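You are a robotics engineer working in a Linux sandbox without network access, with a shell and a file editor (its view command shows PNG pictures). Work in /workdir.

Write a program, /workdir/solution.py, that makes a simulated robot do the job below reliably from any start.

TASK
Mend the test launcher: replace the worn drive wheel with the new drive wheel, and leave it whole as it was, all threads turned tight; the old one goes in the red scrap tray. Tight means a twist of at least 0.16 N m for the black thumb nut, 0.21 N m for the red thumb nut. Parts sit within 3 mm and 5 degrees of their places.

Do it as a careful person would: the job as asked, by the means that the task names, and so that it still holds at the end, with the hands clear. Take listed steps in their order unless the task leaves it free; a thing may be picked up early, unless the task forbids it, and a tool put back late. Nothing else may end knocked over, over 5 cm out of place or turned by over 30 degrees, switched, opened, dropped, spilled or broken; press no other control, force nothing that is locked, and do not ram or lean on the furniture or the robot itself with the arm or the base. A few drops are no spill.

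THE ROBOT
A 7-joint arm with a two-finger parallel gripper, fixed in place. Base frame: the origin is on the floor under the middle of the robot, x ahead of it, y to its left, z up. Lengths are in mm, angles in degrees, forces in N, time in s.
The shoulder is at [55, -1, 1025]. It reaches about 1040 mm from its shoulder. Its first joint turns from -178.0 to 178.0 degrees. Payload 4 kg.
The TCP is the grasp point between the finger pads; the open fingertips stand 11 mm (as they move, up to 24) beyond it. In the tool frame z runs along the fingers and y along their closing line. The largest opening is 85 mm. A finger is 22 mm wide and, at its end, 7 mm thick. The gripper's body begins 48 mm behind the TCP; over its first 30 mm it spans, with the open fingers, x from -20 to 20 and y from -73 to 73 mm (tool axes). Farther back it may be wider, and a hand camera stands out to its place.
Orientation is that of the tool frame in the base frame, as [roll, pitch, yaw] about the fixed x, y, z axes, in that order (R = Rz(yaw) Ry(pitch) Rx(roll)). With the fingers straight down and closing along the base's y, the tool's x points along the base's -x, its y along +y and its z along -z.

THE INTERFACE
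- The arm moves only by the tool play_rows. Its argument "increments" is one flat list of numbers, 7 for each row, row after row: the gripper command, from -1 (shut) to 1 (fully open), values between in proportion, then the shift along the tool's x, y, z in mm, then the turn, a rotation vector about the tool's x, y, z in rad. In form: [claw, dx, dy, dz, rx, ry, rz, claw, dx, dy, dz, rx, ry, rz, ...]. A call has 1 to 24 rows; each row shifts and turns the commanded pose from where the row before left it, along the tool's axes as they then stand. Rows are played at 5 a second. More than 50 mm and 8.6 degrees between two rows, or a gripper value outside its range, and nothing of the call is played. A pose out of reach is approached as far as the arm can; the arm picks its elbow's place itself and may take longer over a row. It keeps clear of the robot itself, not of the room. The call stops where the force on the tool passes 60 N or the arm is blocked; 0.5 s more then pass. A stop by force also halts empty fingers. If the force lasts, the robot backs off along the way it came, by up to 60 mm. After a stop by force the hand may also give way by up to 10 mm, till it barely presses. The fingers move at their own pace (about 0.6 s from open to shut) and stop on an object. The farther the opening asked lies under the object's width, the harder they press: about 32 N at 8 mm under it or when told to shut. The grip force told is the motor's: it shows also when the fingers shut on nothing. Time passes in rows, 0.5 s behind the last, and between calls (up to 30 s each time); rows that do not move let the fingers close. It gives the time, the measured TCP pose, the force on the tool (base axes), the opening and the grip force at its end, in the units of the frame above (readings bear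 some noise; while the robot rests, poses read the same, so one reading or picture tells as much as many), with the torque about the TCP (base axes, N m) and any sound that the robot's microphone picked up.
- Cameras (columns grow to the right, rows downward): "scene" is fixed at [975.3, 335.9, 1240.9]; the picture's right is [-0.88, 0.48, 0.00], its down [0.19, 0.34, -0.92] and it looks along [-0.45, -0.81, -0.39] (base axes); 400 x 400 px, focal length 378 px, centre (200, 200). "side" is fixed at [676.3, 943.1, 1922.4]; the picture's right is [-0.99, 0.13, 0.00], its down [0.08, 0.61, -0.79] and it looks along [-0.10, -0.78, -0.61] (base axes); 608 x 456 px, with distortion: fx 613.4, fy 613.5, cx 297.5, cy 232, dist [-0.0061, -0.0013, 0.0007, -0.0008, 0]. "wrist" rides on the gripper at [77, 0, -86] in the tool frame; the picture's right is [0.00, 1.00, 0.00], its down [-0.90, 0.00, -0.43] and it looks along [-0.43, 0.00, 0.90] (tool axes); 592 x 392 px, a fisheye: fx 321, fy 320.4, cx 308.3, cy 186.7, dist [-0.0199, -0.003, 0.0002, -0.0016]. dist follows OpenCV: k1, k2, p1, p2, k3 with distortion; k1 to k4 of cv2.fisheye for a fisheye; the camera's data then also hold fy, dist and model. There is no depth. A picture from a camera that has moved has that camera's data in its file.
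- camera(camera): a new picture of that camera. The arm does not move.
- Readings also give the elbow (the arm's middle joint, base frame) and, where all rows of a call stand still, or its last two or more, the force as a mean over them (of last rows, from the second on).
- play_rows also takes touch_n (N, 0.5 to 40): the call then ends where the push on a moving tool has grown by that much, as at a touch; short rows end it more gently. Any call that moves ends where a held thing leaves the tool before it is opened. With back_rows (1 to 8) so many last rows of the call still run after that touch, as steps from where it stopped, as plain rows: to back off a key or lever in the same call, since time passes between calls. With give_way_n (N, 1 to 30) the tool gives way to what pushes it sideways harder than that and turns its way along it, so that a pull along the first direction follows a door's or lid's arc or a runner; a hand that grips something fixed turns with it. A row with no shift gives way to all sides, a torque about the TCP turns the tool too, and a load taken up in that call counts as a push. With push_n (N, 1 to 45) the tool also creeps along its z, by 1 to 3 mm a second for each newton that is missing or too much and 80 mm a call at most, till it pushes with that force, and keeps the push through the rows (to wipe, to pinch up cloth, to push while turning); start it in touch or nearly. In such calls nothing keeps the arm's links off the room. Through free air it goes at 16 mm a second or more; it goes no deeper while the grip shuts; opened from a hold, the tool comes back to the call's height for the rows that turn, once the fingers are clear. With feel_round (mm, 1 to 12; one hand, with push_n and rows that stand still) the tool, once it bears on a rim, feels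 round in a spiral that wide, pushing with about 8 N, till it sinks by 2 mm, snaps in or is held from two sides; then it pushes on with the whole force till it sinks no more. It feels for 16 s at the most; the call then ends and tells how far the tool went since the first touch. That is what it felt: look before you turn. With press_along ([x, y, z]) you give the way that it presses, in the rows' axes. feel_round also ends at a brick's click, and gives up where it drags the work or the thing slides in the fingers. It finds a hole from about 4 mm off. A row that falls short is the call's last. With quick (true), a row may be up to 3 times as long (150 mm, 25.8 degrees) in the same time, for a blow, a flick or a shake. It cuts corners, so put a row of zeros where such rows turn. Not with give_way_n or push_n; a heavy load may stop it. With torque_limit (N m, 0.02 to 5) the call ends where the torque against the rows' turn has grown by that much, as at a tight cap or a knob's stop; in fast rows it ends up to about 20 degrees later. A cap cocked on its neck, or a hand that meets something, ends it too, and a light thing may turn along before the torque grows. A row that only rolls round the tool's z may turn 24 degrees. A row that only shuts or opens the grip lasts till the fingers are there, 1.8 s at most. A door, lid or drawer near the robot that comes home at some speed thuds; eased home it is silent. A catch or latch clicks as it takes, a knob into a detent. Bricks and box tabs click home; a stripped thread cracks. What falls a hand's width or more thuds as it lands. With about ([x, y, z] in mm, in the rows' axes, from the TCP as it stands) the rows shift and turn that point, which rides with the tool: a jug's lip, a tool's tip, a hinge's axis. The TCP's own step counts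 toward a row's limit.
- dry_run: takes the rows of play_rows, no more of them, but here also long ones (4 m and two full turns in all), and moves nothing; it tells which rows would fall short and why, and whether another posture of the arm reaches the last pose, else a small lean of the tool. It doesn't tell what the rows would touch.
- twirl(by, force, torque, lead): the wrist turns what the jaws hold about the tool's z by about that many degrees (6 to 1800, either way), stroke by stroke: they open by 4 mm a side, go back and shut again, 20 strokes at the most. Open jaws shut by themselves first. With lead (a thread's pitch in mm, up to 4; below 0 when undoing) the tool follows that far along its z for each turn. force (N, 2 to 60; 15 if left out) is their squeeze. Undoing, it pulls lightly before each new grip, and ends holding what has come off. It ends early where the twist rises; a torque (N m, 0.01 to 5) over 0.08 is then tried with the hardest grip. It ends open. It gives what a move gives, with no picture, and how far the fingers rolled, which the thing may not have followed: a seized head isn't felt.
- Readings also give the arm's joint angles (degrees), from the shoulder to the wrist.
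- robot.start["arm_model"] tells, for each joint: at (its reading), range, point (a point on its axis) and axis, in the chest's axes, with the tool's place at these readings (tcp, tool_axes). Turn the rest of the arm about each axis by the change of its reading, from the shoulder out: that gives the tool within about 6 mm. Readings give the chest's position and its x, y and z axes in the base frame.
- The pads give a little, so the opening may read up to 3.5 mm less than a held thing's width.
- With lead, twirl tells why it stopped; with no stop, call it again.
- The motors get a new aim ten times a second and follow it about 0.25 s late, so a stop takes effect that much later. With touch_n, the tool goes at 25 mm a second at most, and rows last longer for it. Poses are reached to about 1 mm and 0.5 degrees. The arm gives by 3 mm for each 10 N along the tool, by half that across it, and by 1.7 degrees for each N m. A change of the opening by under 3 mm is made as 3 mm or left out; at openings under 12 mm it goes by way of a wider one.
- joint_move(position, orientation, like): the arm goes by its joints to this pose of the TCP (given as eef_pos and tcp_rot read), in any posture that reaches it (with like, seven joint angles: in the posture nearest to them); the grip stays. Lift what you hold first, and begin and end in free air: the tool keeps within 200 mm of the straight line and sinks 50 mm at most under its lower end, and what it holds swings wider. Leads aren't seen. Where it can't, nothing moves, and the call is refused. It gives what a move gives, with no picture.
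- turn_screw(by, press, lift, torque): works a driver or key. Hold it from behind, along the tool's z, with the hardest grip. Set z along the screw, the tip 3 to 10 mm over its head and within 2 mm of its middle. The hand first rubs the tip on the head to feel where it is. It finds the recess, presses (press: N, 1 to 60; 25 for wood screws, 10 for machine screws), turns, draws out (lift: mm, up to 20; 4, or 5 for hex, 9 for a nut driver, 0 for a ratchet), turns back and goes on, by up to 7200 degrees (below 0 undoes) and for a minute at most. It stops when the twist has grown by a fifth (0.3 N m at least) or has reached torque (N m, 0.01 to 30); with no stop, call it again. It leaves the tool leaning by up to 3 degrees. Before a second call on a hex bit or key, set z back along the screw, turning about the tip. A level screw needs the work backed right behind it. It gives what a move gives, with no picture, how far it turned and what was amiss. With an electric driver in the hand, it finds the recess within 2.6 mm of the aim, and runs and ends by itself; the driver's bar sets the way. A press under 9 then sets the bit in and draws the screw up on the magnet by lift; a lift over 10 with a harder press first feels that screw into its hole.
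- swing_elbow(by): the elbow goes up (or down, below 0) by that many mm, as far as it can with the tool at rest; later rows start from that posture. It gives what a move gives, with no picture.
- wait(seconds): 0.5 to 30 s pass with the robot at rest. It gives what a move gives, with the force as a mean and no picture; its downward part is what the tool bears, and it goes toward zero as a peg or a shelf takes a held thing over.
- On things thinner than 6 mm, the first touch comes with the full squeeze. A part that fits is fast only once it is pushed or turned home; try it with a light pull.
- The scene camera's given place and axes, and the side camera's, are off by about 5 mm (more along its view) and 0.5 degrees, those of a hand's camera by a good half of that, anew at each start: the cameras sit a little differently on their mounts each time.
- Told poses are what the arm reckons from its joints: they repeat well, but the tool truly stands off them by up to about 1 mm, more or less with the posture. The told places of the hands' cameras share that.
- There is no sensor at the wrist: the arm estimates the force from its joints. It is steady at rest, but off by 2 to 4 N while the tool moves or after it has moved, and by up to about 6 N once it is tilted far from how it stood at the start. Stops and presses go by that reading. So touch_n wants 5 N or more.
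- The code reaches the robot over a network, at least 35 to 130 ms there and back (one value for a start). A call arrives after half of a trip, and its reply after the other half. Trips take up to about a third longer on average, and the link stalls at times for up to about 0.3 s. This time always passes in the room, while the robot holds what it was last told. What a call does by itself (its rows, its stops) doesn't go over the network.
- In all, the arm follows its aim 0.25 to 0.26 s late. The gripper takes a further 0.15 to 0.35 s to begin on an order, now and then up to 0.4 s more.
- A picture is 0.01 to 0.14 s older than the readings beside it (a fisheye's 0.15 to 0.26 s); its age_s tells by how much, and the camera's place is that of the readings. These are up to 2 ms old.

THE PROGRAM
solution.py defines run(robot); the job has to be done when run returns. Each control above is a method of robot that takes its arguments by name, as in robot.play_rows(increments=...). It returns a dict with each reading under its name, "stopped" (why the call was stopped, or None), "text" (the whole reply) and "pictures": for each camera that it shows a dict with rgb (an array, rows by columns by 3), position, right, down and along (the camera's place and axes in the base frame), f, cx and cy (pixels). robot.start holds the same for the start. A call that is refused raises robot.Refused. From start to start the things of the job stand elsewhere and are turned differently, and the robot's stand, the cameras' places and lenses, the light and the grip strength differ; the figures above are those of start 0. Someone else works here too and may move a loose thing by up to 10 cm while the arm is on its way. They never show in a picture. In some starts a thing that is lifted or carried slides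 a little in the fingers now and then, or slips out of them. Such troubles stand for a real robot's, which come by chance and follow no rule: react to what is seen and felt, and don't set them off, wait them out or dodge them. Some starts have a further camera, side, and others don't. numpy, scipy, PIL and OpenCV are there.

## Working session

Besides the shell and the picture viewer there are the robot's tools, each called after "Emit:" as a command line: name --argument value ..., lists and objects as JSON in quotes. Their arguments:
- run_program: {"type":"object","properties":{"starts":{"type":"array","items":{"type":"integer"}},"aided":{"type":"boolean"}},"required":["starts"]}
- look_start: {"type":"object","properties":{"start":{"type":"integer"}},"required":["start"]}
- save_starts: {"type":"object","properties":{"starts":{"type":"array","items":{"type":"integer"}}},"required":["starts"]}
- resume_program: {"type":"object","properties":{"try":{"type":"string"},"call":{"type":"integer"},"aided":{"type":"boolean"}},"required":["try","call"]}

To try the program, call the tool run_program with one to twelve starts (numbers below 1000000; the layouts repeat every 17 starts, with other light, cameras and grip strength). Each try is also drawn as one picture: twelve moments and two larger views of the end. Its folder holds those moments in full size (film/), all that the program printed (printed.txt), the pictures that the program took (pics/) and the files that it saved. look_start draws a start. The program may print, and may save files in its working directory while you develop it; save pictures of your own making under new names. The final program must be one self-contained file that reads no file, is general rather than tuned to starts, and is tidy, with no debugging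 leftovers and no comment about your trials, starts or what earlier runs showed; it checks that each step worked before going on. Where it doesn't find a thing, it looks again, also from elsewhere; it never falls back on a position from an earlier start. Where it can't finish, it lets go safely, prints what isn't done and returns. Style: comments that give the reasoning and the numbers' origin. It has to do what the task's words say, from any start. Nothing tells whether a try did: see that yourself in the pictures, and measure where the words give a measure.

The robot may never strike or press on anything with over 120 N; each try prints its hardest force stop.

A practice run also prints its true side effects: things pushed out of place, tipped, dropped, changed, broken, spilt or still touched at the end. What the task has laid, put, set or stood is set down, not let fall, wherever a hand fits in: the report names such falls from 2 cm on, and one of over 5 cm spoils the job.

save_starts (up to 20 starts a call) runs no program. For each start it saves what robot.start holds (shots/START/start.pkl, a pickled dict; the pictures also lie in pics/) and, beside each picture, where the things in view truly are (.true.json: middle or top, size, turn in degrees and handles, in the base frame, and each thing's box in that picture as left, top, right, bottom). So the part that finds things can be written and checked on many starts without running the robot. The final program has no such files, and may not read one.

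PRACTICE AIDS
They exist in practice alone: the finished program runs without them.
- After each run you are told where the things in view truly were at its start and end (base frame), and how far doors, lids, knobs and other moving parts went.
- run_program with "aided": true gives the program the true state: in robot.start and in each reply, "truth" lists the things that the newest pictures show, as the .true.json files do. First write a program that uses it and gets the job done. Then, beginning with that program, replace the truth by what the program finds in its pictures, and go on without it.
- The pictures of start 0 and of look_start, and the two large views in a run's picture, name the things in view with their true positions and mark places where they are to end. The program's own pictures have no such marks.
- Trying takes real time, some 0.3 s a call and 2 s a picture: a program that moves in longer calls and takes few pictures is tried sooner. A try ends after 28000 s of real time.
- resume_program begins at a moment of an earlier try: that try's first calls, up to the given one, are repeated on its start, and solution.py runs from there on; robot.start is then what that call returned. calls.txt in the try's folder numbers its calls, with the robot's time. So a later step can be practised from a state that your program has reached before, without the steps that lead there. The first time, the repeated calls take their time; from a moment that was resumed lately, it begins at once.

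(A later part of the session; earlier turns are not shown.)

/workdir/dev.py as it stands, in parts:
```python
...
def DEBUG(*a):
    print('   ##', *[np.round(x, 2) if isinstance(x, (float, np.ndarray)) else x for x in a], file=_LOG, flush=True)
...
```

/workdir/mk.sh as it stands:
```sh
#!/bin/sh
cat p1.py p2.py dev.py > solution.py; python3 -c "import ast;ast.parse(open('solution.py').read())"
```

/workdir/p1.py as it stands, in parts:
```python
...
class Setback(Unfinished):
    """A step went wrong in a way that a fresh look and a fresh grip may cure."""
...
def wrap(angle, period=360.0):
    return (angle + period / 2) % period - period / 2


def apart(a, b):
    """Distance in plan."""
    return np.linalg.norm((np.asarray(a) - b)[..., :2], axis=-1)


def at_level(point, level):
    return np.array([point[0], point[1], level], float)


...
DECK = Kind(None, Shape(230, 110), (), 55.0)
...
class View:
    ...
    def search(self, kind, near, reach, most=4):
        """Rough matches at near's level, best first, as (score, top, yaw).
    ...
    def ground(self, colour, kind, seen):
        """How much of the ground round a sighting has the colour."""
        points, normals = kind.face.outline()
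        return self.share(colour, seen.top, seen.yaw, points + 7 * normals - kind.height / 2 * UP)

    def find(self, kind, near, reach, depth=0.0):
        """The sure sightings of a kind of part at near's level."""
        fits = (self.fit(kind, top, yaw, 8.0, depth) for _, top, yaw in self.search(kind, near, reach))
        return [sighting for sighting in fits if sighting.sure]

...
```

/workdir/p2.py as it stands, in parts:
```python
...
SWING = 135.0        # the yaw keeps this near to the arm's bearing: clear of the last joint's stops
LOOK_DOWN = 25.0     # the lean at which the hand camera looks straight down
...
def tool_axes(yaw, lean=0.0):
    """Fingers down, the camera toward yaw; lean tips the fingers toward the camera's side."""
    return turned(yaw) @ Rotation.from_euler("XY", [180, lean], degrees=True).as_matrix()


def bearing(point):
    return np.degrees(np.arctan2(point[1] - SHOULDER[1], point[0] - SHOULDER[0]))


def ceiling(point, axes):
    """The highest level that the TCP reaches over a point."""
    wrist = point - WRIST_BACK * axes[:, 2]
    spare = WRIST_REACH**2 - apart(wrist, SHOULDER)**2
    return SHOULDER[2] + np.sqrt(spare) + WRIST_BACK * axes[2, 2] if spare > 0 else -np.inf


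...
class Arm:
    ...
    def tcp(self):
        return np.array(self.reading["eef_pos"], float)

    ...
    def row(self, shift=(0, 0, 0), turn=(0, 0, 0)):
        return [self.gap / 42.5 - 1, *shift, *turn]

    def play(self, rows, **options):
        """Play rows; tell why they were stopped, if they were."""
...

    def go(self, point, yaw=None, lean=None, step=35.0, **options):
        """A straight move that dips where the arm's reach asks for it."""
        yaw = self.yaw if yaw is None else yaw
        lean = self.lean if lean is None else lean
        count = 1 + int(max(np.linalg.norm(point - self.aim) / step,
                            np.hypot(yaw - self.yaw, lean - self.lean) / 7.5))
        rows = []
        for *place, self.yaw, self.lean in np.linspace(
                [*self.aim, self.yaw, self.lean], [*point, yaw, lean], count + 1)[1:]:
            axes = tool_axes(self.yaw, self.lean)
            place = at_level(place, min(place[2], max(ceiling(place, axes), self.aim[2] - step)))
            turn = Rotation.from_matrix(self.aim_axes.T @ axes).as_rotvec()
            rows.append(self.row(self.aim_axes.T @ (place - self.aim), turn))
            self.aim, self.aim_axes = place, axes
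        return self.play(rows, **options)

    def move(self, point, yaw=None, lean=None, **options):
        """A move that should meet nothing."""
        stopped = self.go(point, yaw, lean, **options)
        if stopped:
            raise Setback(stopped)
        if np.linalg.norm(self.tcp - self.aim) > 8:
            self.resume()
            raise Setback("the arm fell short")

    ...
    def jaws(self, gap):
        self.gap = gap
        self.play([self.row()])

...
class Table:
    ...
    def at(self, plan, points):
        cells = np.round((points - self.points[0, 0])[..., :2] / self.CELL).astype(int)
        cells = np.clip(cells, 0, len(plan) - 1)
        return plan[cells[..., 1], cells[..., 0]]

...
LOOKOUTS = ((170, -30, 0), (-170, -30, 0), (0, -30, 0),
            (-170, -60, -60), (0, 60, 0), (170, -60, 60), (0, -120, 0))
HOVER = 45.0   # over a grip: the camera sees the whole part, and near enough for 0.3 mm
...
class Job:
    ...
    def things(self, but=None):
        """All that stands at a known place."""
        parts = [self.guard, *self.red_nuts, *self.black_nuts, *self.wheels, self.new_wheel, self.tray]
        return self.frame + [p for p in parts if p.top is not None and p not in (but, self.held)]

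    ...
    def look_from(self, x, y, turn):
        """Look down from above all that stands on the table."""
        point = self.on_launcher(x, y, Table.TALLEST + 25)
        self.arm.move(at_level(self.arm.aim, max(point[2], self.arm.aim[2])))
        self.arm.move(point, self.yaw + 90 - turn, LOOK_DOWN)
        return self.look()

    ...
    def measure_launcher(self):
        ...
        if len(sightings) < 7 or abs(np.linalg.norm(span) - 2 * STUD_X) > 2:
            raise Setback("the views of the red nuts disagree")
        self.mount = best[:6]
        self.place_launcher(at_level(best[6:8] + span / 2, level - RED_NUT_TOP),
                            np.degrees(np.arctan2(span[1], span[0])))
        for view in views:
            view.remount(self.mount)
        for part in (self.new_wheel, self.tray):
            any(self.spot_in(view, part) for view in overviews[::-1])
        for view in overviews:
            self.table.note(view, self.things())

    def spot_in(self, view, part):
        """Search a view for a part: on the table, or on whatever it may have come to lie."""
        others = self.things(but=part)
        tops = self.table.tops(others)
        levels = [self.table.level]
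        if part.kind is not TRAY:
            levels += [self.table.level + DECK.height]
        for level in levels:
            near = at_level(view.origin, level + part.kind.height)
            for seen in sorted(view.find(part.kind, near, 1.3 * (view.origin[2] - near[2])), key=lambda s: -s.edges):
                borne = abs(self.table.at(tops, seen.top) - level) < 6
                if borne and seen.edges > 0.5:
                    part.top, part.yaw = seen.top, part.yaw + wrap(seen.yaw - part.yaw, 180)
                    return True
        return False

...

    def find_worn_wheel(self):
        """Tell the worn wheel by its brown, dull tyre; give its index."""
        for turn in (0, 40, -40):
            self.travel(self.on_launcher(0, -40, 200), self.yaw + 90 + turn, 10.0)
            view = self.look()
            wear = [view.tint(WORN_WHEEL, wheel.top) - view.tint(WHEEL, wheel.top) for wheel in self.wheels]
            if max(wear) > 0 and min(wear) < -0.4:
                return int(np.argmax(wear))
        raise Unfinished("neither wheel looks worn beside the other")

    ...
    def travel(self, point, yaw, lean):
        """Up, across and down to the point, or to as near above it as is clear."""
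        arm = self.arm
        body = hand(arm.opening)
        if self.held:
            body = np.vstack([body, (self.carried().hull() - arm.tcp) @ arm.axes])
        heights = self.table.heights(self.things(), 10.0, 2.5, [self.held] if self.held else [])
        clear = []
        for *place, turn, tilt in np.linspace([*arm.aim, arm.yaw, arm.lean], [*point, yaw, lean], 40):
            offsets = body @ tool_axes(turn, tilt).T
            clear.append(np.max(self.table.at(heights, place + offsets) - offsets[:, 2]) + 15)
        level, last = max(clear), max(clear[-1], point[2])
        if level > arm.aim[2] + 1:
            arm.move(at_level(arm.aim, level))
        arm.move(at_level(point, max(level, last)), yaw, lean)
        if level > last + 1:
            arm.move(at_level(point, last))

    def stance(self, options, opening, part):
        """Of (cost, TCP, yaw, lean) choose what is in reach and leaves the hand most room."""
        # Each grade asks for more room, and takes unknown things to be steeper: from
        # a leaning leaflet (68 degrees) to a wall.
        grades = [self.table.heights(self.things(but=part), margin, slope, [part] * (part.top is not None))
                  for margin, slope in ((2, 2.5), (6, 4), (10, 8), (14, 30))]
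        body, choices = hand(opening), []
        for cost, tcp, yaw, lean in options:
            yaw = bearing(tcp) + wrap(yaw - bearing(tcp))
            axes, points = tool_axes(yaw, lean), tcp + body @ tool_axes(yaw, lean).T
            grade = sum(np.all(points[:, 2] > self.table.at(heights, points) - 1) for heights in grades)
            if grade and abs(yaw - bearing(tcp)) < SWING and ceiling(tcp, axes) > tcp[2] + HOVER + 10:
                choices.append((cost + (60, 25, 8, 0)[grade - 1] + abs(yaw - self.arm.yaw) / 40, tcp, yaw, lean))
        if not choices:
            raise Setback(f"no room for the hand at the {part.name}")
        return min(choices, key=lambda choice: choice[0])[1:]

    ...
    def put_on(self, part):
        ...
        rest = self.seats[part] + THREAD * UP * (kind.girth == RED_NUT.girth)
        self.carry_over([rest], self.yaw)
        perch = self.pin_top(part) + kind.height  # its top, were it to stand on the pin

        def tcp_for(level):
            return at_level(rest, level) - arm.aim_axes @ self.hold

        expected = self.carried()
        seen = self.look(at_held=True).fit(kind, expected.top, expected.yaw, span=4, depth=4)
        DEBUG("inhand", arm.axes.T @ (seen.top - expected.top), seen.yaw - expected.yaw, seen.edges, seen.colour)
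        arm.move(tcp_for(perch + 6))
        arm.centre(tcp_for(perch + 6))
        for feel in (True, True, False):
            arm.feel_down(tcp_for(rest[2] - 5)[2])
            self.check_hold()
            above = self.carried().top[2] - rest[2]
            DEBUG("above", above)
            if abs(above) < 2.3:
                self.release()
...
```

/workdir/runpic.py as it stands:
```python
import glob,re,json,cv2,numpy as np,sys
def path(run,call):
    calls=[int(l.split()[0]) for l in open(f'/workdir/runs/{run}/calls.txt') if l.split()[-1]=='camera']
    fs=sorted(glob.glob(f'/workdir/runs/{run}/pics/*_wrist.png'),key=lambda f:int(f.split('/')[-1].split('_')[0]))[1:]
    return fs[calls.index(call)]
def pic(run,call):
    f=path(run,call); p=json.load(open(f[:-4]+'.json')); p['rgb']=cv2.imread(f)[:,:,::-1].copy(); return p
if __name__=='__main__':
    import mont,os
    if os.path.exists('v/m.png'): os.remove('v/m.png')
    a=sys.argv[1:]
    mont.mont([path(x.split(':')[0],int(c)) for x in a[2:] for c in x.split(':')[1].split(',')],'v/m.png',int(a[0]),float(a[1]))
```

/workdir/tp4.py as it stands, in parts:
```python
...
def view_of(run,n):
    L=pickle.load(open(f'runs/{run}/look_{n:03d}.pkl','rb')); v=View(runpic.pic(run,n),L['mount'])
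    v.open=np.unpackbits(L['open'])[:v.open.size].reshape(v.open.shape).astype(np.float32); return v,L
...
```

```bash
cd /workdir && python3 - <<'E'
s=open('p2.py').read()
def rep(a,b,n=1):
    global s
    assert s.count(a)>=1,a
    s=s.replace(a,b)
def between(a,b,new):
    global s
    i=s.index(a); j=s.index(b,i); s=s[:i]+new+s[j:]
between("    def go(self, point","    def move(self",'''    def go(self, point, yaw=None, lean=None, step=34.0, level=False, **options):
        """A straight move, or a level one at the point's height, that dips where the reach asks for it."""
        yaw = self.yaw if yaw is None else yaw
        lean = self.lean if lean is None else lean
        count = 1 + int(max(np.linalg.norm(point - self.aim) / step,
                            np.hypot(yaw - self.yaw, lean - self.lean) / 7.5))
        start = at_level(self.aim, point[2]) if level else self.aim
        rows = []
        for *place, self.yaw, self.lean in np.linspace(
                [*start, self.yaw, self.lean], [*point, yaw, lean], count + 1)[1:]:
            axes = tool_axes(self.yaw, self.lean)
            height = np.clip(min(place[2], ceiling(place, axes)), self.aim[2] - step, self.aim[2] + step)
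            place = at_level(place, height)
            turn = Rotation.from_matrix(self.aim_axes.T @ axes).as_rotvec()
            rows.append(self.row(self.aim_axes.T @ (place - self.aim), turn))
            self.aim, self.aim_axes = place, axes
        return self.play(rows, **options)

''')
rep('''            offsets = body @ tool_axes(turn, tilt).T
            clear.append(np.max(self.table.at(heights, place + offsets) - offsets[:, 2]) + 15)
''','''            offsets = body @ tool_axes(turn, tilt).T
            clear.append(np.max(self.table.at(heights, place + offsets) - offsets[:, 2]) + 15)
            if ceiling(place, tool_axes(turn, tilt)) < clear[-1] - 12:
                raise Setback("the arm cannot reach over what is in the way")
''')
rep("arm.move(at_level(point, max(level, last)), yaw, lean)\n        if level > last + 1:","arm.move(at_level(point, max(level, last)), yaw, lean, level=level > arm.aim[2])\n        if arm.aim[2] > last + 1:")
rep("self.arm.move(point, self.yaw + 90 - turn, LOOK_DOWN)","self.arm.move(point, self.yaw + 90 - turn, LOOK_DOWN, level=True)")
rep('''            if grade and abs(yaw - bearing(tcp)) < SWING and ceiling(tcp, axes) > tcp[2] + HOVER + 10:
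                choices.append((cost + (60, 25, 8, 0)[grade - 1] + abs(yaw - self.arm.yaw) / 40, tcp, yaw, lean))
''','''            headroom = ceiling(tcp, axes) - self.table.level
            if grade and abs(yaw - bearing(tcp)) < SWING and ceiling(tcp, axes) > tcp[2] + HOVER + 10:
                cost += (60, 25, 8, 0)[grade - 1] + max(200 - headroom, 0) / 6 + abs(yaw - self.arm.yaw) / 40
                choices.append((cost, tcp, yaw, lean))
''')
between("    def spot_in(self","    def find_worn_wheel",'''    def spot_in(self, views, part):
        """Search views for a part: on the table, or wherever else it may have come to lie."""
        kind, found = part.kind, []
        tops = self.table.tops(self.things(but=part))
        grounds = [("green", 0.0)] + [("blue", DECK.height)] * kind.round
        for view, (colour, height) in itertools.product(views, grounds):
            level = self.table.level + height
            near = at_level(view.origin, level + kind.height)
            # The ground tells a part from its likeness on a leaflet.
            found += [seen for seen in view.find(kind, near, 1.3 * (view.origin[2] - near[2]))
                      if abs(self.table.at(tops, seen.top) - level) < 6 and view.ground(colour, kind, seen) > 0.5]
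        if found:
            seen = max(found, key=lambda seen: seen.edges + seen.colour / 2)
            part.top, part.yaw = seen.top, part.yaw + wrap(seen.yaw - part.yaw, 180)
        return bool(found)

    def locate(self, part):
        """Look for a part from above, and then from further places."""
        part.top = None
        self.arm.jaws(self.arm.gap if self.held else 85.0)
        for lookouts in (LOOKOUTS[:3], LOOKOUTS[3:]):
            if self.spot_in([self.look_from(*lookout) for lookout in lookouts], part):
                return
        raise Setback(f"the {part.name} is not to be seen")

''')
rep("            any(self.spot_in(view, part) for view in overviews[::-1])","            self.spot_in(overviews, part)")
rep('''        DEBUG("inhand", arm.axes.T @ (seen.top - expected.top), seen.yaw - expected.yaw, seen.edges, seen.colour)
''','''        if seen.edges < 0.25 or apart(seen.top, expected.top) > 4:
            raise Setback(f"the {part.name} has shifted in the fingers")
''')
rep("expected.top, expected.yaw, span=4, depth=4)","expected.top, expected.yaw, span=6)")
open('p2.py','w').write(s)
E
./mk.sh
cat > rep.sh <<'E'
#!/bin/bash
# compact report of runs
for d in runs/$1_start*; do echo "== $d $(grep -E '^[0-9]+ t' $d/log.txt | tail -1 | cut -d' ' -f1,2)"
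grep -E "## above" $d/log.txt | awk '{printf "%s ",$3}'; echo -n '| nut '; grep -E "## nut above" $d/log.txt | awk '{printf "%s ",$4}'; echo -n '| tw '; grep "## twirl" $d/log.txt | awk '{printf "%d ",$(NF-1)}'; echo
grep -E "## fit [0-9]+ (reach_for|put_on|scrap)" $d/log.txt | python3 -c "
import sys,re
for l in sys.stdin:
    m=re.search(r'fit (\d+) (\w+) (\w+) .* d \[(.*)\] dyaw (\S+) e (\S+) c (\S+)',l); d=[float(x) for x in m[4].split()]
    if float(m[6])<0.33 or float(m[7])<0.7 or (d[0]**2+d[1]**2)**.5>2.5: print('   odd',m[1],m[2],m[3],d,m[5],m[6],m[7])"
grep -E ">>> (Trying|Not)" $d/log.txt | uniq -c
grep -E "^[0-9]+ t" $d/log.txt | grep -E " op [0-9.]+ +[a-zA-Z]" | grep -v -E "the force on the tool changed|the twist at the wrist rose|it sank" | cut -c1-260
done
E
chmod +x rep.sh
```

```text
(no output)
```

Emit:
run_program --starts '[0,2,3,4,5,6,7,8,10,11,12,16]'

```text
start 0: the program ran to its end; ended at 1242 s after 537 calls; force stops 0; side effects: none; picture: runs/014_start0/film.png
truly, at the start (base frame, mm): wheel guard middle [594.0, -382.0, 860.0], turned -135.0 degrees; drive wheel middle [623.0, -353.0, 814.0], turned -135.0 degrees; drive wheel middle [512.0, -620.0, 751.0], turned 77.0 degrees; red thumb nut middle [665.0, -311.0, 863.0], turned -135.0 degrees; black thumb nut middle [565.0, -411.0, 833.0], turned -135.0 degrees; red thumb nut middle [523.0, -453.0, 863.0], turned -135.0 degrees; worn drive wheel middle [565.0, -411.0, 814.0], turned -135.0 degrees; red scrap tray top [717.0, -246.0, 745.0], turned 148.0 degrees
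truly, at the end (base frame, mm): wheel guard middle [594.0, -382.0, 860.0], turned -135.0 degrees; drive wheel middle [623.0, -353.0, 814.0], turned -135.0 degrees; drive wheel middle [565.0, -411.0, 814.0], turned 136.0 degrees; red thumb nut middle [665.0, -311.0, 863.0], turned 49.0 degrees; red thumb nut middle [523.0, -453.0, 863.0], turned 87.0 degrees; worn drive wheel middle [716.0, -244.0, 757.0], turned -135.0 degrees; red scrap tray top [717.0, -246.0, 745.0], turned 148.0 degrees; scrap tray middle [717.0, -246.0, 757.0], turned 148.0 degrees; leaflet middle [890.0, -568.0, 873.0], turned -134.0 degrees
Step: find the launcher, the new wheel and the tray.
Step: take off the red nuts and the guard.
Step: take the worn wheel off and put it in the tray.
Step: fit the new wheel and tighten the black nuts.
Trying again: the black nut has shifted in the fingers.
Trying again: the black nut has shifted in the fingers.
Trying again: the black nut has shifted in the fingers.
Trying again: the black nut has shifted in the fingers.
Step: fit the guard and tighten the red nuts.
Done: the new wheel is in, the launcher is whole and tight, the worn wheel is in the tray.

start 2: the program ran to its end; ended at 1208 s after 466 calls; force stops 0; side effects: none; picture: runs/014_start2/film.png
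truly, at the start (base frame, mm): wheel guard middle [488.0, -488.0, 860.0], turned -135.0 degrees; drive wheel middle [517.0, -459.0, 814.0], turned -135.0 degrees; drive wheel middle [281.0, -554.0, 751.0], turned 163.0 degrees; black thumb nut middle [517.0, -459.0, 833.0], turned -135.0 degrees; red thumb nut middle [559.0, -417.0, 863.0], turned -135.0 degrees; black thumb nut middle [459.0, -517.0, 833.0], turned -135.0 degrees; red thumb nut middle [417.0, -559.0, 863.0], turned -135.0 degrees; worn drive wheel middle [459.0, -517.0, 814.0], turned -135.0 degrees; red scrap tray top [634.0, -383.0, 747.0], turned 135.0 degrees; scrap tray middle [635.0, -382.0, 759.0], turned 135.0 degrees; used cork middle [759.0, -133.0, 753.0], turned 15.0 degrees
truly, at the end (base frame, mm): wheel guard middle [488.0, -488.0, 860.0], turned -135.0 degrees; drive wheel middle [517.0, -459.0, 814.0], turned -135.0 degrees; drive wheel middle [459.0, -517.0, 814.0], turned 162.0 degrees; black thumb nut middle [517.0, -459.0, 833.0], turned -135.0 degrees; red thumb nut middle [559.0, -417.0, 863.0], turned 118.0 degrees; black thumb nut middle [459.0, -517.0, 833.0], turned 100.0 degrees; red thumb nut middle [417.0, -559.0, 863.0], turned 148.0 degrees; worn drive wheel middle [637.0, -382.0, 758.0], turned -75.0 degrees; red scrap tray top [634.0, -383.0, 747.0], turned 135.0 degrees; scrap tray middle [635.0, -382.0, 759.0], turned 135.0 degrees; leaflet middle [774.0, -605.0, 873.0], turned -152.0 degrees
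Step: find the launcher, the new wheel and the tray.
Step: take off the red nuts and the guard.
Step: take the worn wheel off and put it in the tray.
Step: fit the new wheel and tighten the black nuts.
Step: fit the guard and tighten the red nuts.
Trying again: the jaws shut to 46 mm.
Done: the new wheel is in, the launcher is whole and tight, the worn wheel is in the tray.

start 3: the program ran to its end; ended at 1110 s after 442 calls; force stops 0; side effects: none; picture: runs/014_start3/film.png
truly, at the start (base frame, mm): wheel guard middle [417.0, -346.0, 860.0], turned -135.0 degrees; drive wheel middle [446.0, -317.0, 814.0], turned -135.0 degrees; drive wheel middle [247.0, -522.0, 751.0], turned 170.0 degrees; red thumb nut middle [488.0, -276.0, 863.0], turned -135.0 degrees; red thumb nut middle [346.0, -417.0, 863.0], turned -135.0 degrees; worn drive wheel middle [388.0, -375.0, 814.0], turned -135.0 degrees; red scrap tray top [552.0, -141.0, 743.0], turned -135.0 degrees; scrap tray middle [552.0, -141.0, 755.0], turned -135.0 degrees
truly, at the end (base frame, mm): wheel guard middle [418.0, -347.0, 860.0], turned -135.0 degrees; drive wheel middle [446.0, -317.0, 814.0], turned -135.0 degrees; drive wheel middle [388.0, -375.0, 814.0], turned 155.0 degrees; black thumb nut middle [446.0, -317.0, 833.0], turned -135.0 degrees; red thumb nut middle [488.0, -276.0, 863.0], turned 174.0 degrees; red thumb nut middle [346.0, -417.0, 863.0], turned 169.0 degrees; worn drive wheel middle [551.0, -140.0, 755.0], turned -120.0 degrees; red scrap tray top [552.0, -141.0, 743.0], turned -135.0 degrees; leaflet middle [564.0, -631.0, 873.0], turned -152.0 degrees
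Step: find the launcher, the new wheel and the tray.
Step: take off the red nuts and the guard.
Step: take the worn wheel off and put it in the tray.
Step: fit the new wheel and tighten the black nuts.
Step: fit the guard and tighten the red nuts.
Done: the new wheel is in, the launcher is whole and tight, the worn wheel is in the tray.

start 4: the program ran to its end; ended at 578 s after 312 calls; force stops 0; side effects: none; picture: runs/014_start4/film.png
truly, at the start (base frame, mm): wheel guard middle [452.0, -382.0, 860.0], turned -135.0 degrees; drive wheel middle [481.0, -353.0, 814.0], turned -135.0 degrees; drive wheel middle [380.0, -584.0, 751.0], turned -139.0 degrees; black thumb nut middle [481.0, -353.0, 833.0], turned -135.0 degrees; red thumb nut middle [523.0, -311.0, 863.0], turned -135.0 degrees; black thumb nut middle [423.0, -411.0, 833.0], turned -135.0 degrees; red thumb nut middle [382.0, -453.0, 863.0], turned -135.0 degrees; worn drive wheel middle [423.0, -411.0, 814.0], turned -135.0 degrees; red scrap tray top [587.0, -177.0, 743.0], turned -135.0 degrees; scrap tray middle [587.0, -177.0, 755.0], turned -135.0 degrees; leaflet middle [591.0, -601.0, 873.0], turned -130.0 degrees
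truly, at the end (base frame, mm): wheel guard middle [361.0, -291.0, 752.0], turned -135.0 degrees; drive wheel middle [481.0, -353.0, 814.0], turned -135.0 degrees; drive wheel middle [380.0, -584.0, 751.0], turned -139.0 degrees; black thumb nut middle [481.0, -353.0, 833.0], turned -135.0 degrees; red thumb nut middle [629.0, -303.0, 747.0], turned 172.0 degrees; black thumb nut middle [294.0, -507.0, 747.0], turned 107.0 degrees; red thumb nut middle [268.0, -438.0, 747.0], turned 171.0 degrees; worn drive wheel middle [423.0, -411.0, 814.0], turned -135.0 degrees; red scrap tray top [587.0, -177.0, 743.0], turned -135.0 degrees; scrap tray middle [587.0, -177.0, 755.0], turned -135.0 degrees; leaflet middle [591.0, -601.0, 873.0], turned -130.0 degrees
Step: find the launcher, the new wheel and the tray.
Step: take off the red nuts and the guard.
Step: take the worn wheel off and put it in the tray.
Trying again: stopped in row 6: the held thing left the tool; the commanded pose is now the measured one.
Trying again: the worn wheel slipped out.
Trying again: the worn wheel is not to be seen.
Trying again: the worn wheel is not to be seen.
Trying again: the worn wheel is not to be seen.
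Trying again: the worn wheel is not to be seen.
Not done: take the worn wheel off and put it in the tray, and all that follows it (it kept going wrong).

start 5: the program ran to its end; ended at 1196 s after 446 calls; force stops 0; side effects: none; picture: runs/014_start5/film.png
truly, at the start (base frame, mm): wheel guard middle [594.0, -382.0, 860.0], turned -135.0 degrees; drive wheel middle [623.0, -353.0, 814.0], turned -135.0 degrees; drive wheel middle [404.0, -522.0, 751.0], turned -166.0 degrees; black thumb nut middle [623.0, -353.0, 833.0], turned -135.0 degrees; red thumb nut middle [665.0, -311.0, 863.0], turned -135.0 degrees; black thumb nut middle [565.0, -411.0, 833.0], turned -135.0 degrees; red thumb nut middle [523.0, -453.0, 863.0], turned -135.0 degrees; worn drive wheel middle [565.0, -411.0, 814.0], turned -135.0 degrees; red scrap tray top [728.0, -251.0, 745.0], turned -25.0 degrees
truly, at the end (base frame, mm): wheel guard middle [594.0, -382.0, 860.0], turned -135.0 degrees; drive wheel middle [623.0, -353.0, 814.0], turned -135.0 degrees; drive wheel middle [565.0, -411.0, 814.0], turned -167.0 degrees; black thumb nut middle [623.0, -353.0, 833.0], turned -135.0 degrees; red thumb nut middle [665.0, -311.0, 863.0], turned 105.0 degrees; black thumb nut middle [565.0, -411.0, 833.0], turned 67.0 degrees; red thumb nut middle [523.0, -453.0, 863.0], turned 28.0 degrees; worn drive wheel middle [729.0, -251.0, 757.0], turned -90.0 degrees; red scrap tray top [728.0, -251.0, 745.0], turned -25.0 degrees; scrap tray middle [728.0, -251.0, 757.0], turned -25.0 degrees; leaflet middle [894.0, -496.0, 873.0], turned -129.0 degrees
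Step: find the launcher, the new wheel and the tray.
Step: take off the red nuts and the guard.
Step: take the worn wheel off and put it in the tray.
Step: fit the new wheel and tighten the black nuts.
Step: fit the guard and tighten the red nuts.
Done: the new wheel is in, the launcher is whole and tight, the worn wheel is in the tray.

start 6: the program ran to its end; ended at 1137 s after 489 calls; force stops 0; side effects: none; picture: runs/014_start6/film.png
truly, at the start (base frame, mm): wheel guard middle [453.0, -311.0, 860.0], turned -135.0 degrees; drive wheel middle [482.0, -282.0, 814.0], turned -135.0 degrees; drive wheel middle [231.0, -505.0, 751.0], turned -148.0 degrees; black thumb nut middle [482.0, -282.0, 833.0], turned -135.0 degrees; red thumb nut middle [523.0, -240.0, 863.0], turned -135.0 degrees; black thumb nut middle [424.0, -340.0, 833.0], turned -135.0 degrees; red thumb nut middle [382.0, -382.0, 863.0], turned -135.0 degrees; worn drive wheel middle [424.0, -340.0, 814.0], turned -135.0 degrees; red scrap tray top [587.0, -106.0, 743.0], turned -135.0 degrees
truly, at the end (base frame, mm): wheel guard middle [452.0, -312.0, 860.0], turned -135.0 degrees; drive wheel middle [482.0, -282.0, 814.0], turned -135.0 degrees; drive wheel middle [423.0, -340.0, 814.0], turned -94.0 degrees; black thumb nut middle [482.0, -282.0, 833.0], turned -134.0 degrees; red thumb nut middle [523.0, -240.0, 863.0], turned 180.0 degrees; black thumb nut middle [424.0, -340.0, 833.0], turned 85.0 degrees; red thumb nut middle [382.0, -382.0, 863.0], turned -4.0 degrees; worn drive wheel middle [587.0, -107.0, 755.0], turned -150.0 degrees; red scrap tray top [587.0, -106.0, 743.0], turned -135.0 degrees; leaflet middle [669.0, -467.0, 873.0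], turned -145.0 degrees
Step: find the launcher, the new wheel and the tray.
Step: take off the red nuts and the guard.
Step: take the worn wheel off and put it in the tray.
Step: fit the new wheel and tighten the black nuts.
Trying again: the new wheel has shifted in the fingers.
Step: fit the guard and tighten the red nuts.
Done: the new wheel is in, the launcher is whole and tight, the worn wheel is in the tray.

start 7: the program ran to its end; ended at 1536 s after 762 calls; force stops 0; side effects: none; picture: runs/014_start7/film.png
truly, at the start (base frame, mm): wheel guard middle [523.0, -453.0, 860.0], turned -135.0 degrees; drive wheel middle [552.0, -424.0, 814.0], turned -135.0 degrees; drive wheel middle [379.0, -578.0, 751.0], turned 176.0 degrees; black thumb nut middle [552.0, -424.0, 833.0], turned -135.0 degrees; red thumb nut middle [594.0, -382.0, 863.0], turned -135.0 degrees; black thumb nut middle [494.0, -482.0, 833.0], turned -135.0 degrees; red thumb nut middle [453.0, -523.0, 863.0], turned -135.0 degrees; worn drive wheel middle [494.0, -482.0, 814.0], turned -135.0 degrees; red scrap tray top [658.0, -247.0, 743.0], turned -135.0 degrees; scrap tray middle [658.0, -247.0, 755.0], turned -135.0 degrees
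truly, at the end (base frame, mm): wheel guard middle [524.0, -453.0, 860.0], turned -135.0 degrees; drive wheel middle [552.0, -424.0, 814.0], turned -135.0 degrees; drive wheel middle [494.0, -482.0, 814.0], turned -139.0 degrees; red thumb nut middle [594.0, -382.0, 863.0], turned 28.0 degrees; red thumb nut middle [453.0, -523.0, 863.0], turned 143.0 degrees; worn drive wheel middle [657.0, -248.0, 755.0], turned 139.0 degrees; red scrap tray top [658.0, -248.0, 743.0], turned -135.0 degrees; leaflet middle [681.0, -556.0, 873.0], turned -131.0 degrees; scrap tray middle [658.0, -248.0, 755.0], turned -135.0 degrees
Step: find the launcher, the new wheel and the tray.
Step: take off the red nuts and the guard.
Step: take the worn wheel off and put it in the tray.
Step: fit the new wheel and tighten the black nuts.
Trying again: the jaws shut to 46 mm.
Trying again: the black nut is not where it was seen.
Trying again: the black nut is not where it was seen.
Trying again: the black nut is not where it was seen.
Trying again: the black nut is not where it was seen.
Step: fit the guard and tighten the red nuts.
Done: the new wheel is in, the launcher is whole and tight, the worn wheel is in the tray.

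start 8: the program ran to its end; ended at 1065 s after 425 calls; force stops 0; side effects: none; picture: runs/014_start8/film.png
truly, at the start (base frame, mm): wheel guard middle [488.0, -346.0, 860.0], turned -135.0 degrees; drive wheel middle [517.0, -317.0, 814.0], turned -135.0 degrees; drive wheel middle [307.0, -411.0, 751.0], turned -8.0 degrees; red thumb nut middle [559.0, -276.0, 863.0], turned -135.0 degrees; red thumb nut middle [417.0, -417.0, 863.0], turned -135.0 degrees; worn drive wheel middle [459.0, -375.0, 814.0], turned -135.0 degrees; red scrap tray top [622.0, -141.0, 743.0], turned -135.0 degrees
truly, at the end (base frame, mm): wheel guard middle [488.0, -346.0, 860.0], turned -135.0 degrees; drive wheel middle [517.0, -317.0, 814.0], turned -135.0 degrees; drive wheel middle [459.0, -375.0, 814.0], turned -68.0 degrees; red thumb nut middle [559.0, -276.0, 863.0], turned 62.0 degrees; red thumb nut middle [417.0, -417.0, 863.0], turned 40.0 degrees; worn drive wheel middle [622.0, -142.0, 755.0], turned -45.0 degrees; red scrap tray top [623.0, -141.0, 743.0], turned -135.0 degrees; leaflet middle [730.0, -426.0, 873.0], turned -156.0 degrees
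Step: find the launcher, the new wheel and the tray.
Step: take off the red nuts and the guard.
Step: take the worn wheel off and put it in the tray.
Step: fit the new wheel and tighten the black nuts.
Step: fit the guard and tighten the red nuts.
Done: the new wheel is in, the launcher is whole and tight, the worn wheel is in the tray.

start 10: the program ran to its end; ended at 1096 s after 441 calls; force stops 0; side effects: none; picture: runs/014_start10/film.png
truly, at the start (base frame, mm): wheel guard middle [452.0, -382.0, 860.0], turned -135.0 degrees; drive wheel middle [481.0, -353.0, 814.0], turned -135.0 degrees; drive wheel middle [262.0, -421.0, 751.0], turned -177.0 degrees; black thumb nut middle [481.0, -353.0, 833.0], turned -135.0 degrees; red thumb nut middle [523.0, -311.0, 863.0], turned -135.0 degrees; black thumb nut middle [423.0, -411.0, 833.0], turned -135.0 degrees; red thumb nut middle [382.0, -453.0, 863.0], turned -135.0 degrees; worn drive wheel middle [423.0, -411.0, 814.0], turned -135.0 degrees; red scrap tray top [587.0, -177.0, 743.0], turned -135.0 degrees
truly, at the end (base frame, mm): wheel guard middle [453.0, -382.0, 860.0], turned -135.0 degrees; drive wheel middle [481.0, -353.0, 814.0], turned -135.0 degrees; drive wheel middle [424.0, -411.0, 814.0], turned 153.0 degrees; black thumb nut middle [481.0, -353.0, 833.0], turned -135.0 degrees; red thumb nut middle [523.0, -311.0, 863.0], turned 161.0 degrees; black thumb nut middle [423.0, -411.0, 833.0], turned -70.0 degrees; red thumb nut middle [382.0, -453.0, 863.0], turned 29.0 degrees; worn drive wheel middle [588.0, -177.0, 755.0], turned -30.0 degrees; red scrap tray top [587.0, -177.0, 743.0], turned -135.0 degrees; leaflet middle [596.0, -647.0,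 873.0], turned -152.0 degrees
Step: find the launcher, the new wheel and the tray.
Step: take off the red nuts and the guard.
Step: take the worn wheel off and put it in the tray.
Step: fit the new wheel and tighten the black nuts.
Step: fit the guard and tighten the red nuts.
Done: the new wheel is in, the launcher is whole and tight, the worn wheel is in the tray.

start 11: the program ran to its end; ended at 1172 s after 491 calls; force stops 0; side effects: none; picture: runs/014_start11/film.png
truly, at the start (base frame, mm): wheel guard middle [523.0, -453.0, 860.0], turned -135.0 degrees; drive wheel middle [552.0, -424.0, 814.0], turned -135.0 degrees; drive wheel middle [357.0, -475.0, 751.0], turned 130.0 degrees; red thumb nut middle [594.0, -382.0, 863.0], turned -135.0 degrees; black thumb nut middle [494.0, -482.0, 833.0], turned -135.0 degrees; red thumb nut middle [452.0, -523.0, 863.0], turned -135.0 degrees; worn drive wheel middle [494.0, -482.0, 814.0], turned -135.0 degrees; red scrap tray top [658.0, -248.0, 743.0], turned -135.0 degrees
truly, at the end (base frame, mm): wheel guard middle [523.0, -452.0, 860.0], turned -135.0 degrees; drive wheel middle [552.0, -424.0, 814.0], turned -135.0 degrees; drive wheel middle [494.0, -482.0, 814.0], turned 130.0 degrees; red thumb nut middle [594.0, -382.0, 863.0], turned 76.0 degrees; red thumb nut middle [452.0, -523.0, 863.0], turned 111.0 degrees; worn drive wheel middle [657.0, -247.0, 755.0], turned 135.0 degrees; red scrap tray top [658.0, -248.0, 743.0], turned -135.0 degrees; leaflet middle [635.0, -747.0, 873.0], turned -153.0 degrees; scrap tray middle [658.0, -248.0, 755.0], turned -135.0 degrees
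Step: find the launcher, the new wheel and the tray.
Step: take off the red nuts and the guard.
Step: take the worn wheel off and put it in the tray.
Step: fit the new wheel and tighten the black nuts.
Step: fit the guard and tighten the red nuts.
Trying again: the guard has shifted in the fingers.
Trying again: stopped in row 5: the held thing left the tool; the commanded pose is now the measured one.
Trying again: the red nut slipped out.
Done: the new wheel is in, the launcher is whole and tight, the worn wheel is in the tray.

start 12: the program ran to its end; ended at 1105 s after 431 calls; force stops 0; side effects: none; picture: runs/014_start12/film.png
truly, at the start (base frame, mm): wheel guard middle [417.0, -488.0, 860.0], turned -135.0 degrees; drive wheel middle [446.0, -459.0, 814.0], turned -135.0 degrees; drive wheel middle [568.0, -467.0, 751.0], turned -156.0 degrees; black thumb nut middle [446.0, -459.0, 833.0], turned -135.0 degrees; red thumb nut middle [488.0, -417.0, 863.0], turned -135.0 degrees; black thumb nut middle [388.0, -517.0, 833.0], turned -135.0 degrees; red thumb nut middle [346.0, -559.0, 863.0], turned -135.0 degrees; worn drive wheel middle [388.0, -517.0, 814.0], turned -135.0 degrees; red scrap tray top [551.0, -283.0, 743.0], turned -135.0 degrees; scrap tray middle [551.0, -283.0, 755.0], turned -135.0 degrees; used cork middle [688.0, -133.0, 753.0], turned 15.0 degrees; used frame middle [714.0, -126.0, 757.0], turned 15.0 degrees
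truly, at the end (base frame, mm): wheel guard middle [417.0, -488.0, 860.0], turned -135.0 degrees; drive wheel middle [446.0, -459.0, 814.0], turned -135.0 degrees; drive wheel middle [388.0, -517.0, 814.0], turned 144.0 degrees; black thumb nut middle [446.0, -459.0, 833.0], turned -135.0 degrees; red thumb nut middle [488.0, -417.0, 863.0], turned 58.0 degrees; black thumb nut middle [388.0, -517.0, 833.0], turned 125.0 degrees; red thumb nut middle [346.0, -559.0, 863.0], turned 29.0 degrees; worn drive wheel middle [550.0, -282.0, 755.0], turned 165.0 degrees; red scrap tray top [552.0, -283.0, 743.0], turned -135.0 degrees; leaflet middle [661.0, -668.0, 873.0], turned -130.0 degrees
Step: find the launcher, the new wheel and the tray.
Step: take off the red nuts and the guard.
Step: take the worn wheel off and put it in the tray.
Step: fit the new wheel and tighten the black nuts.
Step: fit the guard and tighten the red nuts.
Done: the new wheel is in, the launcher is whole and tight, the worn wheel is in the tray.

start 16: the program ran to its end; ended at 1265 s after 486 calls; force stops 0; side effects: none; picture: runs/014_start16/film.png
truly, at the start (base frame, mm): wheel guard middle [488.0, -488.0, 860.0], turned -135.0 degrees; drive wheel middle [517.0, -459.0, 814.0], turned -135.0 degrees; drive wheel middle [583.0, -581.0, 751.0], turned -124.0 degrees; black thumb nut middle [517.0, -459.0, 833.0], turned -135.0 degrees; red thumb nut middle [559.0, -417.0, 863.0], turned -135.0 degrees; red thumb nut middle [417.0, -559.0, 863.0], turned -135.0 degrees; worn drive wheel middle [459.0, -517.0, 814.0], turned -135.0 degrees; red scrap tray top [622.0, -283.0, 743.0], turned -135.0 degrees
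truly, at the end (base frame, mm): wheel guard middle [488.0, -488.0, 860.0], turned -135.0 degrees; drive wheel middle [517.0, -459.0, 814.0], turned -135.0 degrees; drive wheel middle [459.0, -517.0, 814.0], turned -154.0 degrees; black thumb nut middle [517.0, -459.0, 833.0], turned -135.0 degrees; red thumb nut middle [559.0, -417.0, 863.0], turned 164.0 degrees; red thumb nut middle [417.0, -559.0, 863.0], turned -178.0 degrees; worn drive wheel middle [622.0, -282.0, 755.0], turned 120.0 degrees; red scrap tray top [623.0, -283.0, 743.0], turned -135.0 degrees; scrap tray middle [623.0, -283.0, 755.0], turned -135.0 degrees
Step: find the launcher, the new wheel and the tray.
Step: take off the red nuts and the guard.
Step: take the worn wheel off and put it in the tray.
Step: fit the new wheel and tighten the black nuts.
Step: fit the guard and tighten the red nuts.
Trying again: the arm fell short.
Done: the new wheel is in, the launcher is whole and tight, the worn wheel is in the tray.
```

```bash
cd /workdir
./rep.sh 014
```

```text
== runs/014_start0 537 t1242
20.31 0.12 -0.0 0.1 -0.2 -0.3 | nut 0.7 0.6 0.2 0.1 | tw 250 1 1 23 250 79 289 1 
   odd 257 put_on black [-0.27, 0.34, 0.0] 0.0 0.25 0.83
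   odd 284 put_on black [-0.08, -0.48, 0.0] 0.0 0.21 0.81
   odd 314 put_on black [-0.32, -0.58, 0.0] 0.0 0.23 0.82
   odd 341 put_on black [0.19, -0.11, 0.0] 0.0 0.25 0.8
   odd 366 put_on black [1.82, 1.05, 0.0] 0.0 0.26 0.86
      4 >>> Trying again: the black nut has shifted in the fingers.
== runs/014_start10 441 t1096
-0.2 0.2 -0.3 4.7 -1.5 0.0 | nut 0.6 0.5 0.2 0.3 | tw 268 1 22 1 268 1 280 11 
== runs/014_start11 491 t1172
-0.1 0.1 0.0 -0.7 -0.4 | nut 0.4 0.5 0.0 0.2 | tw 256 1 1 22 264 1 275 1 
   odd 325 put_on yellow [-4.23, -3.48, 0.0] 0.0 0.47 0.96
      1 >>> Trying again: the guard has shifted in the fingers.
      1 >>> Trying again: stopped in row 5: the held thing left the tool; the commanded pose is now the measured one.
      1 >>> Trying again: the red nut slipped out.
426 t993 fasten>put_on>carry_over>travel 5  p [280.2, -531.5, 911.2] r [-180, 0, -75] F [0, 0, -1] T -0.11 op 0.0 stopped in row 5: the held thing left the tool; the commanded pose is now the measured one 
== runs/014_start12 431 t1105
20.32 -0.08 6.1 -0.3 0.3 -0.6 -1.2 | nut 0.4 0.4 0.1 0.1 | tw 344 1 17 1 334 1 274 1 
== runs/014_start16 486 t1265
21.22 -0.08 0.1 -0.0 -1.6 4.0 -2.3 -2.9 -0.3 | nut 0.3 0.2 -0.2 -0.5 | tw 261 1 22 1 257 1 286 1 
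   odd 212 reach_for orange [-5.28, -3.95, 0.0] 0.0 0.03 0.0
      1 >>> Trying again: the arm fell short.
== runs/014_start2 466 t1208
32.1 -0.0 0.4 0.1 -0.1 -0.6 | nut 0.4 0.3 -0.2 0.0 | tw 286 2 21 1 264 1 275 32 
   odd 253 put_on black [0.14, 0.34, 0.0] 0.0 0.32 0.95
   odd 355 reach_for red [8.46, 6.33, 0.0] 0.0 0.04 0.0
      1 >>> Trying again: the jaws shut to 46 mm.
== runs/014_start3 442 t1110
32.3 0.1 -0.1 -0.4 -0.0 3.8 -1.59 | nut 0.7 0.6 0.2 0.3 | tw 264 1 23 1 271 0 278 1 
== runs/014_start4 312 t578
| nut | tw 
      1 >>> Trying again: stopped in row 6: the held thing left the tool; the commanded pose is now the measured one.
      1 >>> Trying again: the worn wheel slipped out.
      4 >>> Trying again: the worn wheel is not to be seen.
      1 >>> Not done: take the worn wheel off and put it in the tray, and all that follows it (it kept going wrong).
190 t450 scrap>take 11 {'touch_n': 20} p [423.9, -411.2, 849.8] r [-180, 0, 0] F [-1, 1, 0] T -0.17 op 7.3 stopped in row 6: the held thing left the tool; the commanded pose is now the measured one 
== runs/014_start5 446 t1196
-0.0 -0.3 -0.2 -0.1 -0.5 | nut 0.5 0.5 0.1 0.0 | tw 272 1 1 0 289 1 720 69 1 
   odd 199 scrap red [0.61, -2.6, 0.0] 0.13 0.57 1.0
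433 t1094 fasten>tighten>stroke 18 {'torque_limit': 0.45} p [523.2, -452.5, 883.9] r [-180, 0, -11] F [1, 3, 1] T -0.36 op 27.6 stopped in row 4: the torque grew by the amount asked; the commanded pose is now the measured one 
== runs/014_start6 489 t1137
0.1 -0.2 -0.5 0.1 -0.3 | nut 0.4 0.4 -0.3 -0.1 | tw 245 1 1 2 277 1 278 1 
   odd 233 put_on orange [2.96, 0.28, 0.0] 0.0 0.15 0.95
   odd 273 reach_for black [-2.13, 6.03, 0.0] 0.0 0.02 0.0
      1 >>> Trying again: the new wheel has shifted in the fingers.
== runs/014_start7 762 t1536
0.2 -1.29 0.1 -1.4 -1.0 | nut 0.6 0.5 0.1 -0.1 | tw 261 1 22 1 264 1 264 1 
   odd 245 reach_for black [7.21, 1.39, 0.0] 0.0 0.02 0.0
   odd 262 reach_for black [0.27, 1.32, 0.0] 0.0 0.34 0.63
   odd 279 reach_for black [0.23, 1.32, 0.0] 0.0 0.29 0.47
   odd 296 reach_for black [0.15, 1.13, 0.0] 0.0 0.28 0.5
   odd 314 reach_for black [0.64, 1.02, 0.0] 0.0 0.28 0.54
   odd 331 reach_for black [0.33, 1.42, 0.0] 0.0 0.29 0.65
   odd 348 reach_for black [0.23, 1.48, 0.0] 0.0 0.33 0.63
   odd 365 reach_for black [0.0, 1.5, 0.0] 0.0 0.28 0.33
   odd 383 reach_for black [0.58, 1.32, 0.0] 0.0 0.28 0.5
   odd 400 reach_for black [0.18, 1.25, 0.0] 0.0 0.31 0.55
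   odd 417 reach_for black [0.35, 1.2, 0.0] 0.0 0.33 0.61
   odd 434 reach_for black [-0.1, 1.54, 0.0] 0.0 0.3 0.67
   odd 452 reach_for black [0.08, 1.36, 0.0] 0.0 0.3 0.65
   odd 469 reach_for black [0.25, 1.02, 0.0] 0.0 0.32 0.48
   odd 486 reach_for black [0.64, 1.1, 0.0] 0.0 0.3 0.63
   odd 503 reach_for black [0.35, 1.63, 0.0] 0.0 0.32 0.64
   odd 521 reach_for black [-0.23, 1.27, 0.0] 0.0 0.29 0.56
   odd 538 reach_for black [0.08, 1.48, 0.0] 0.0 0.29 0.57
      1 >>> Trying again: the jaws shut to 46 mm.
      4 >>> Trying again: the black nut is not where it was seen.
== runs/014_start8 425 t1065
0.2 0.2 -0.3 -0.8 -0.4 | nut 0.4 0.3 -0.2 0.0 | tw 254 1 0 0 293 1 294 1 
```

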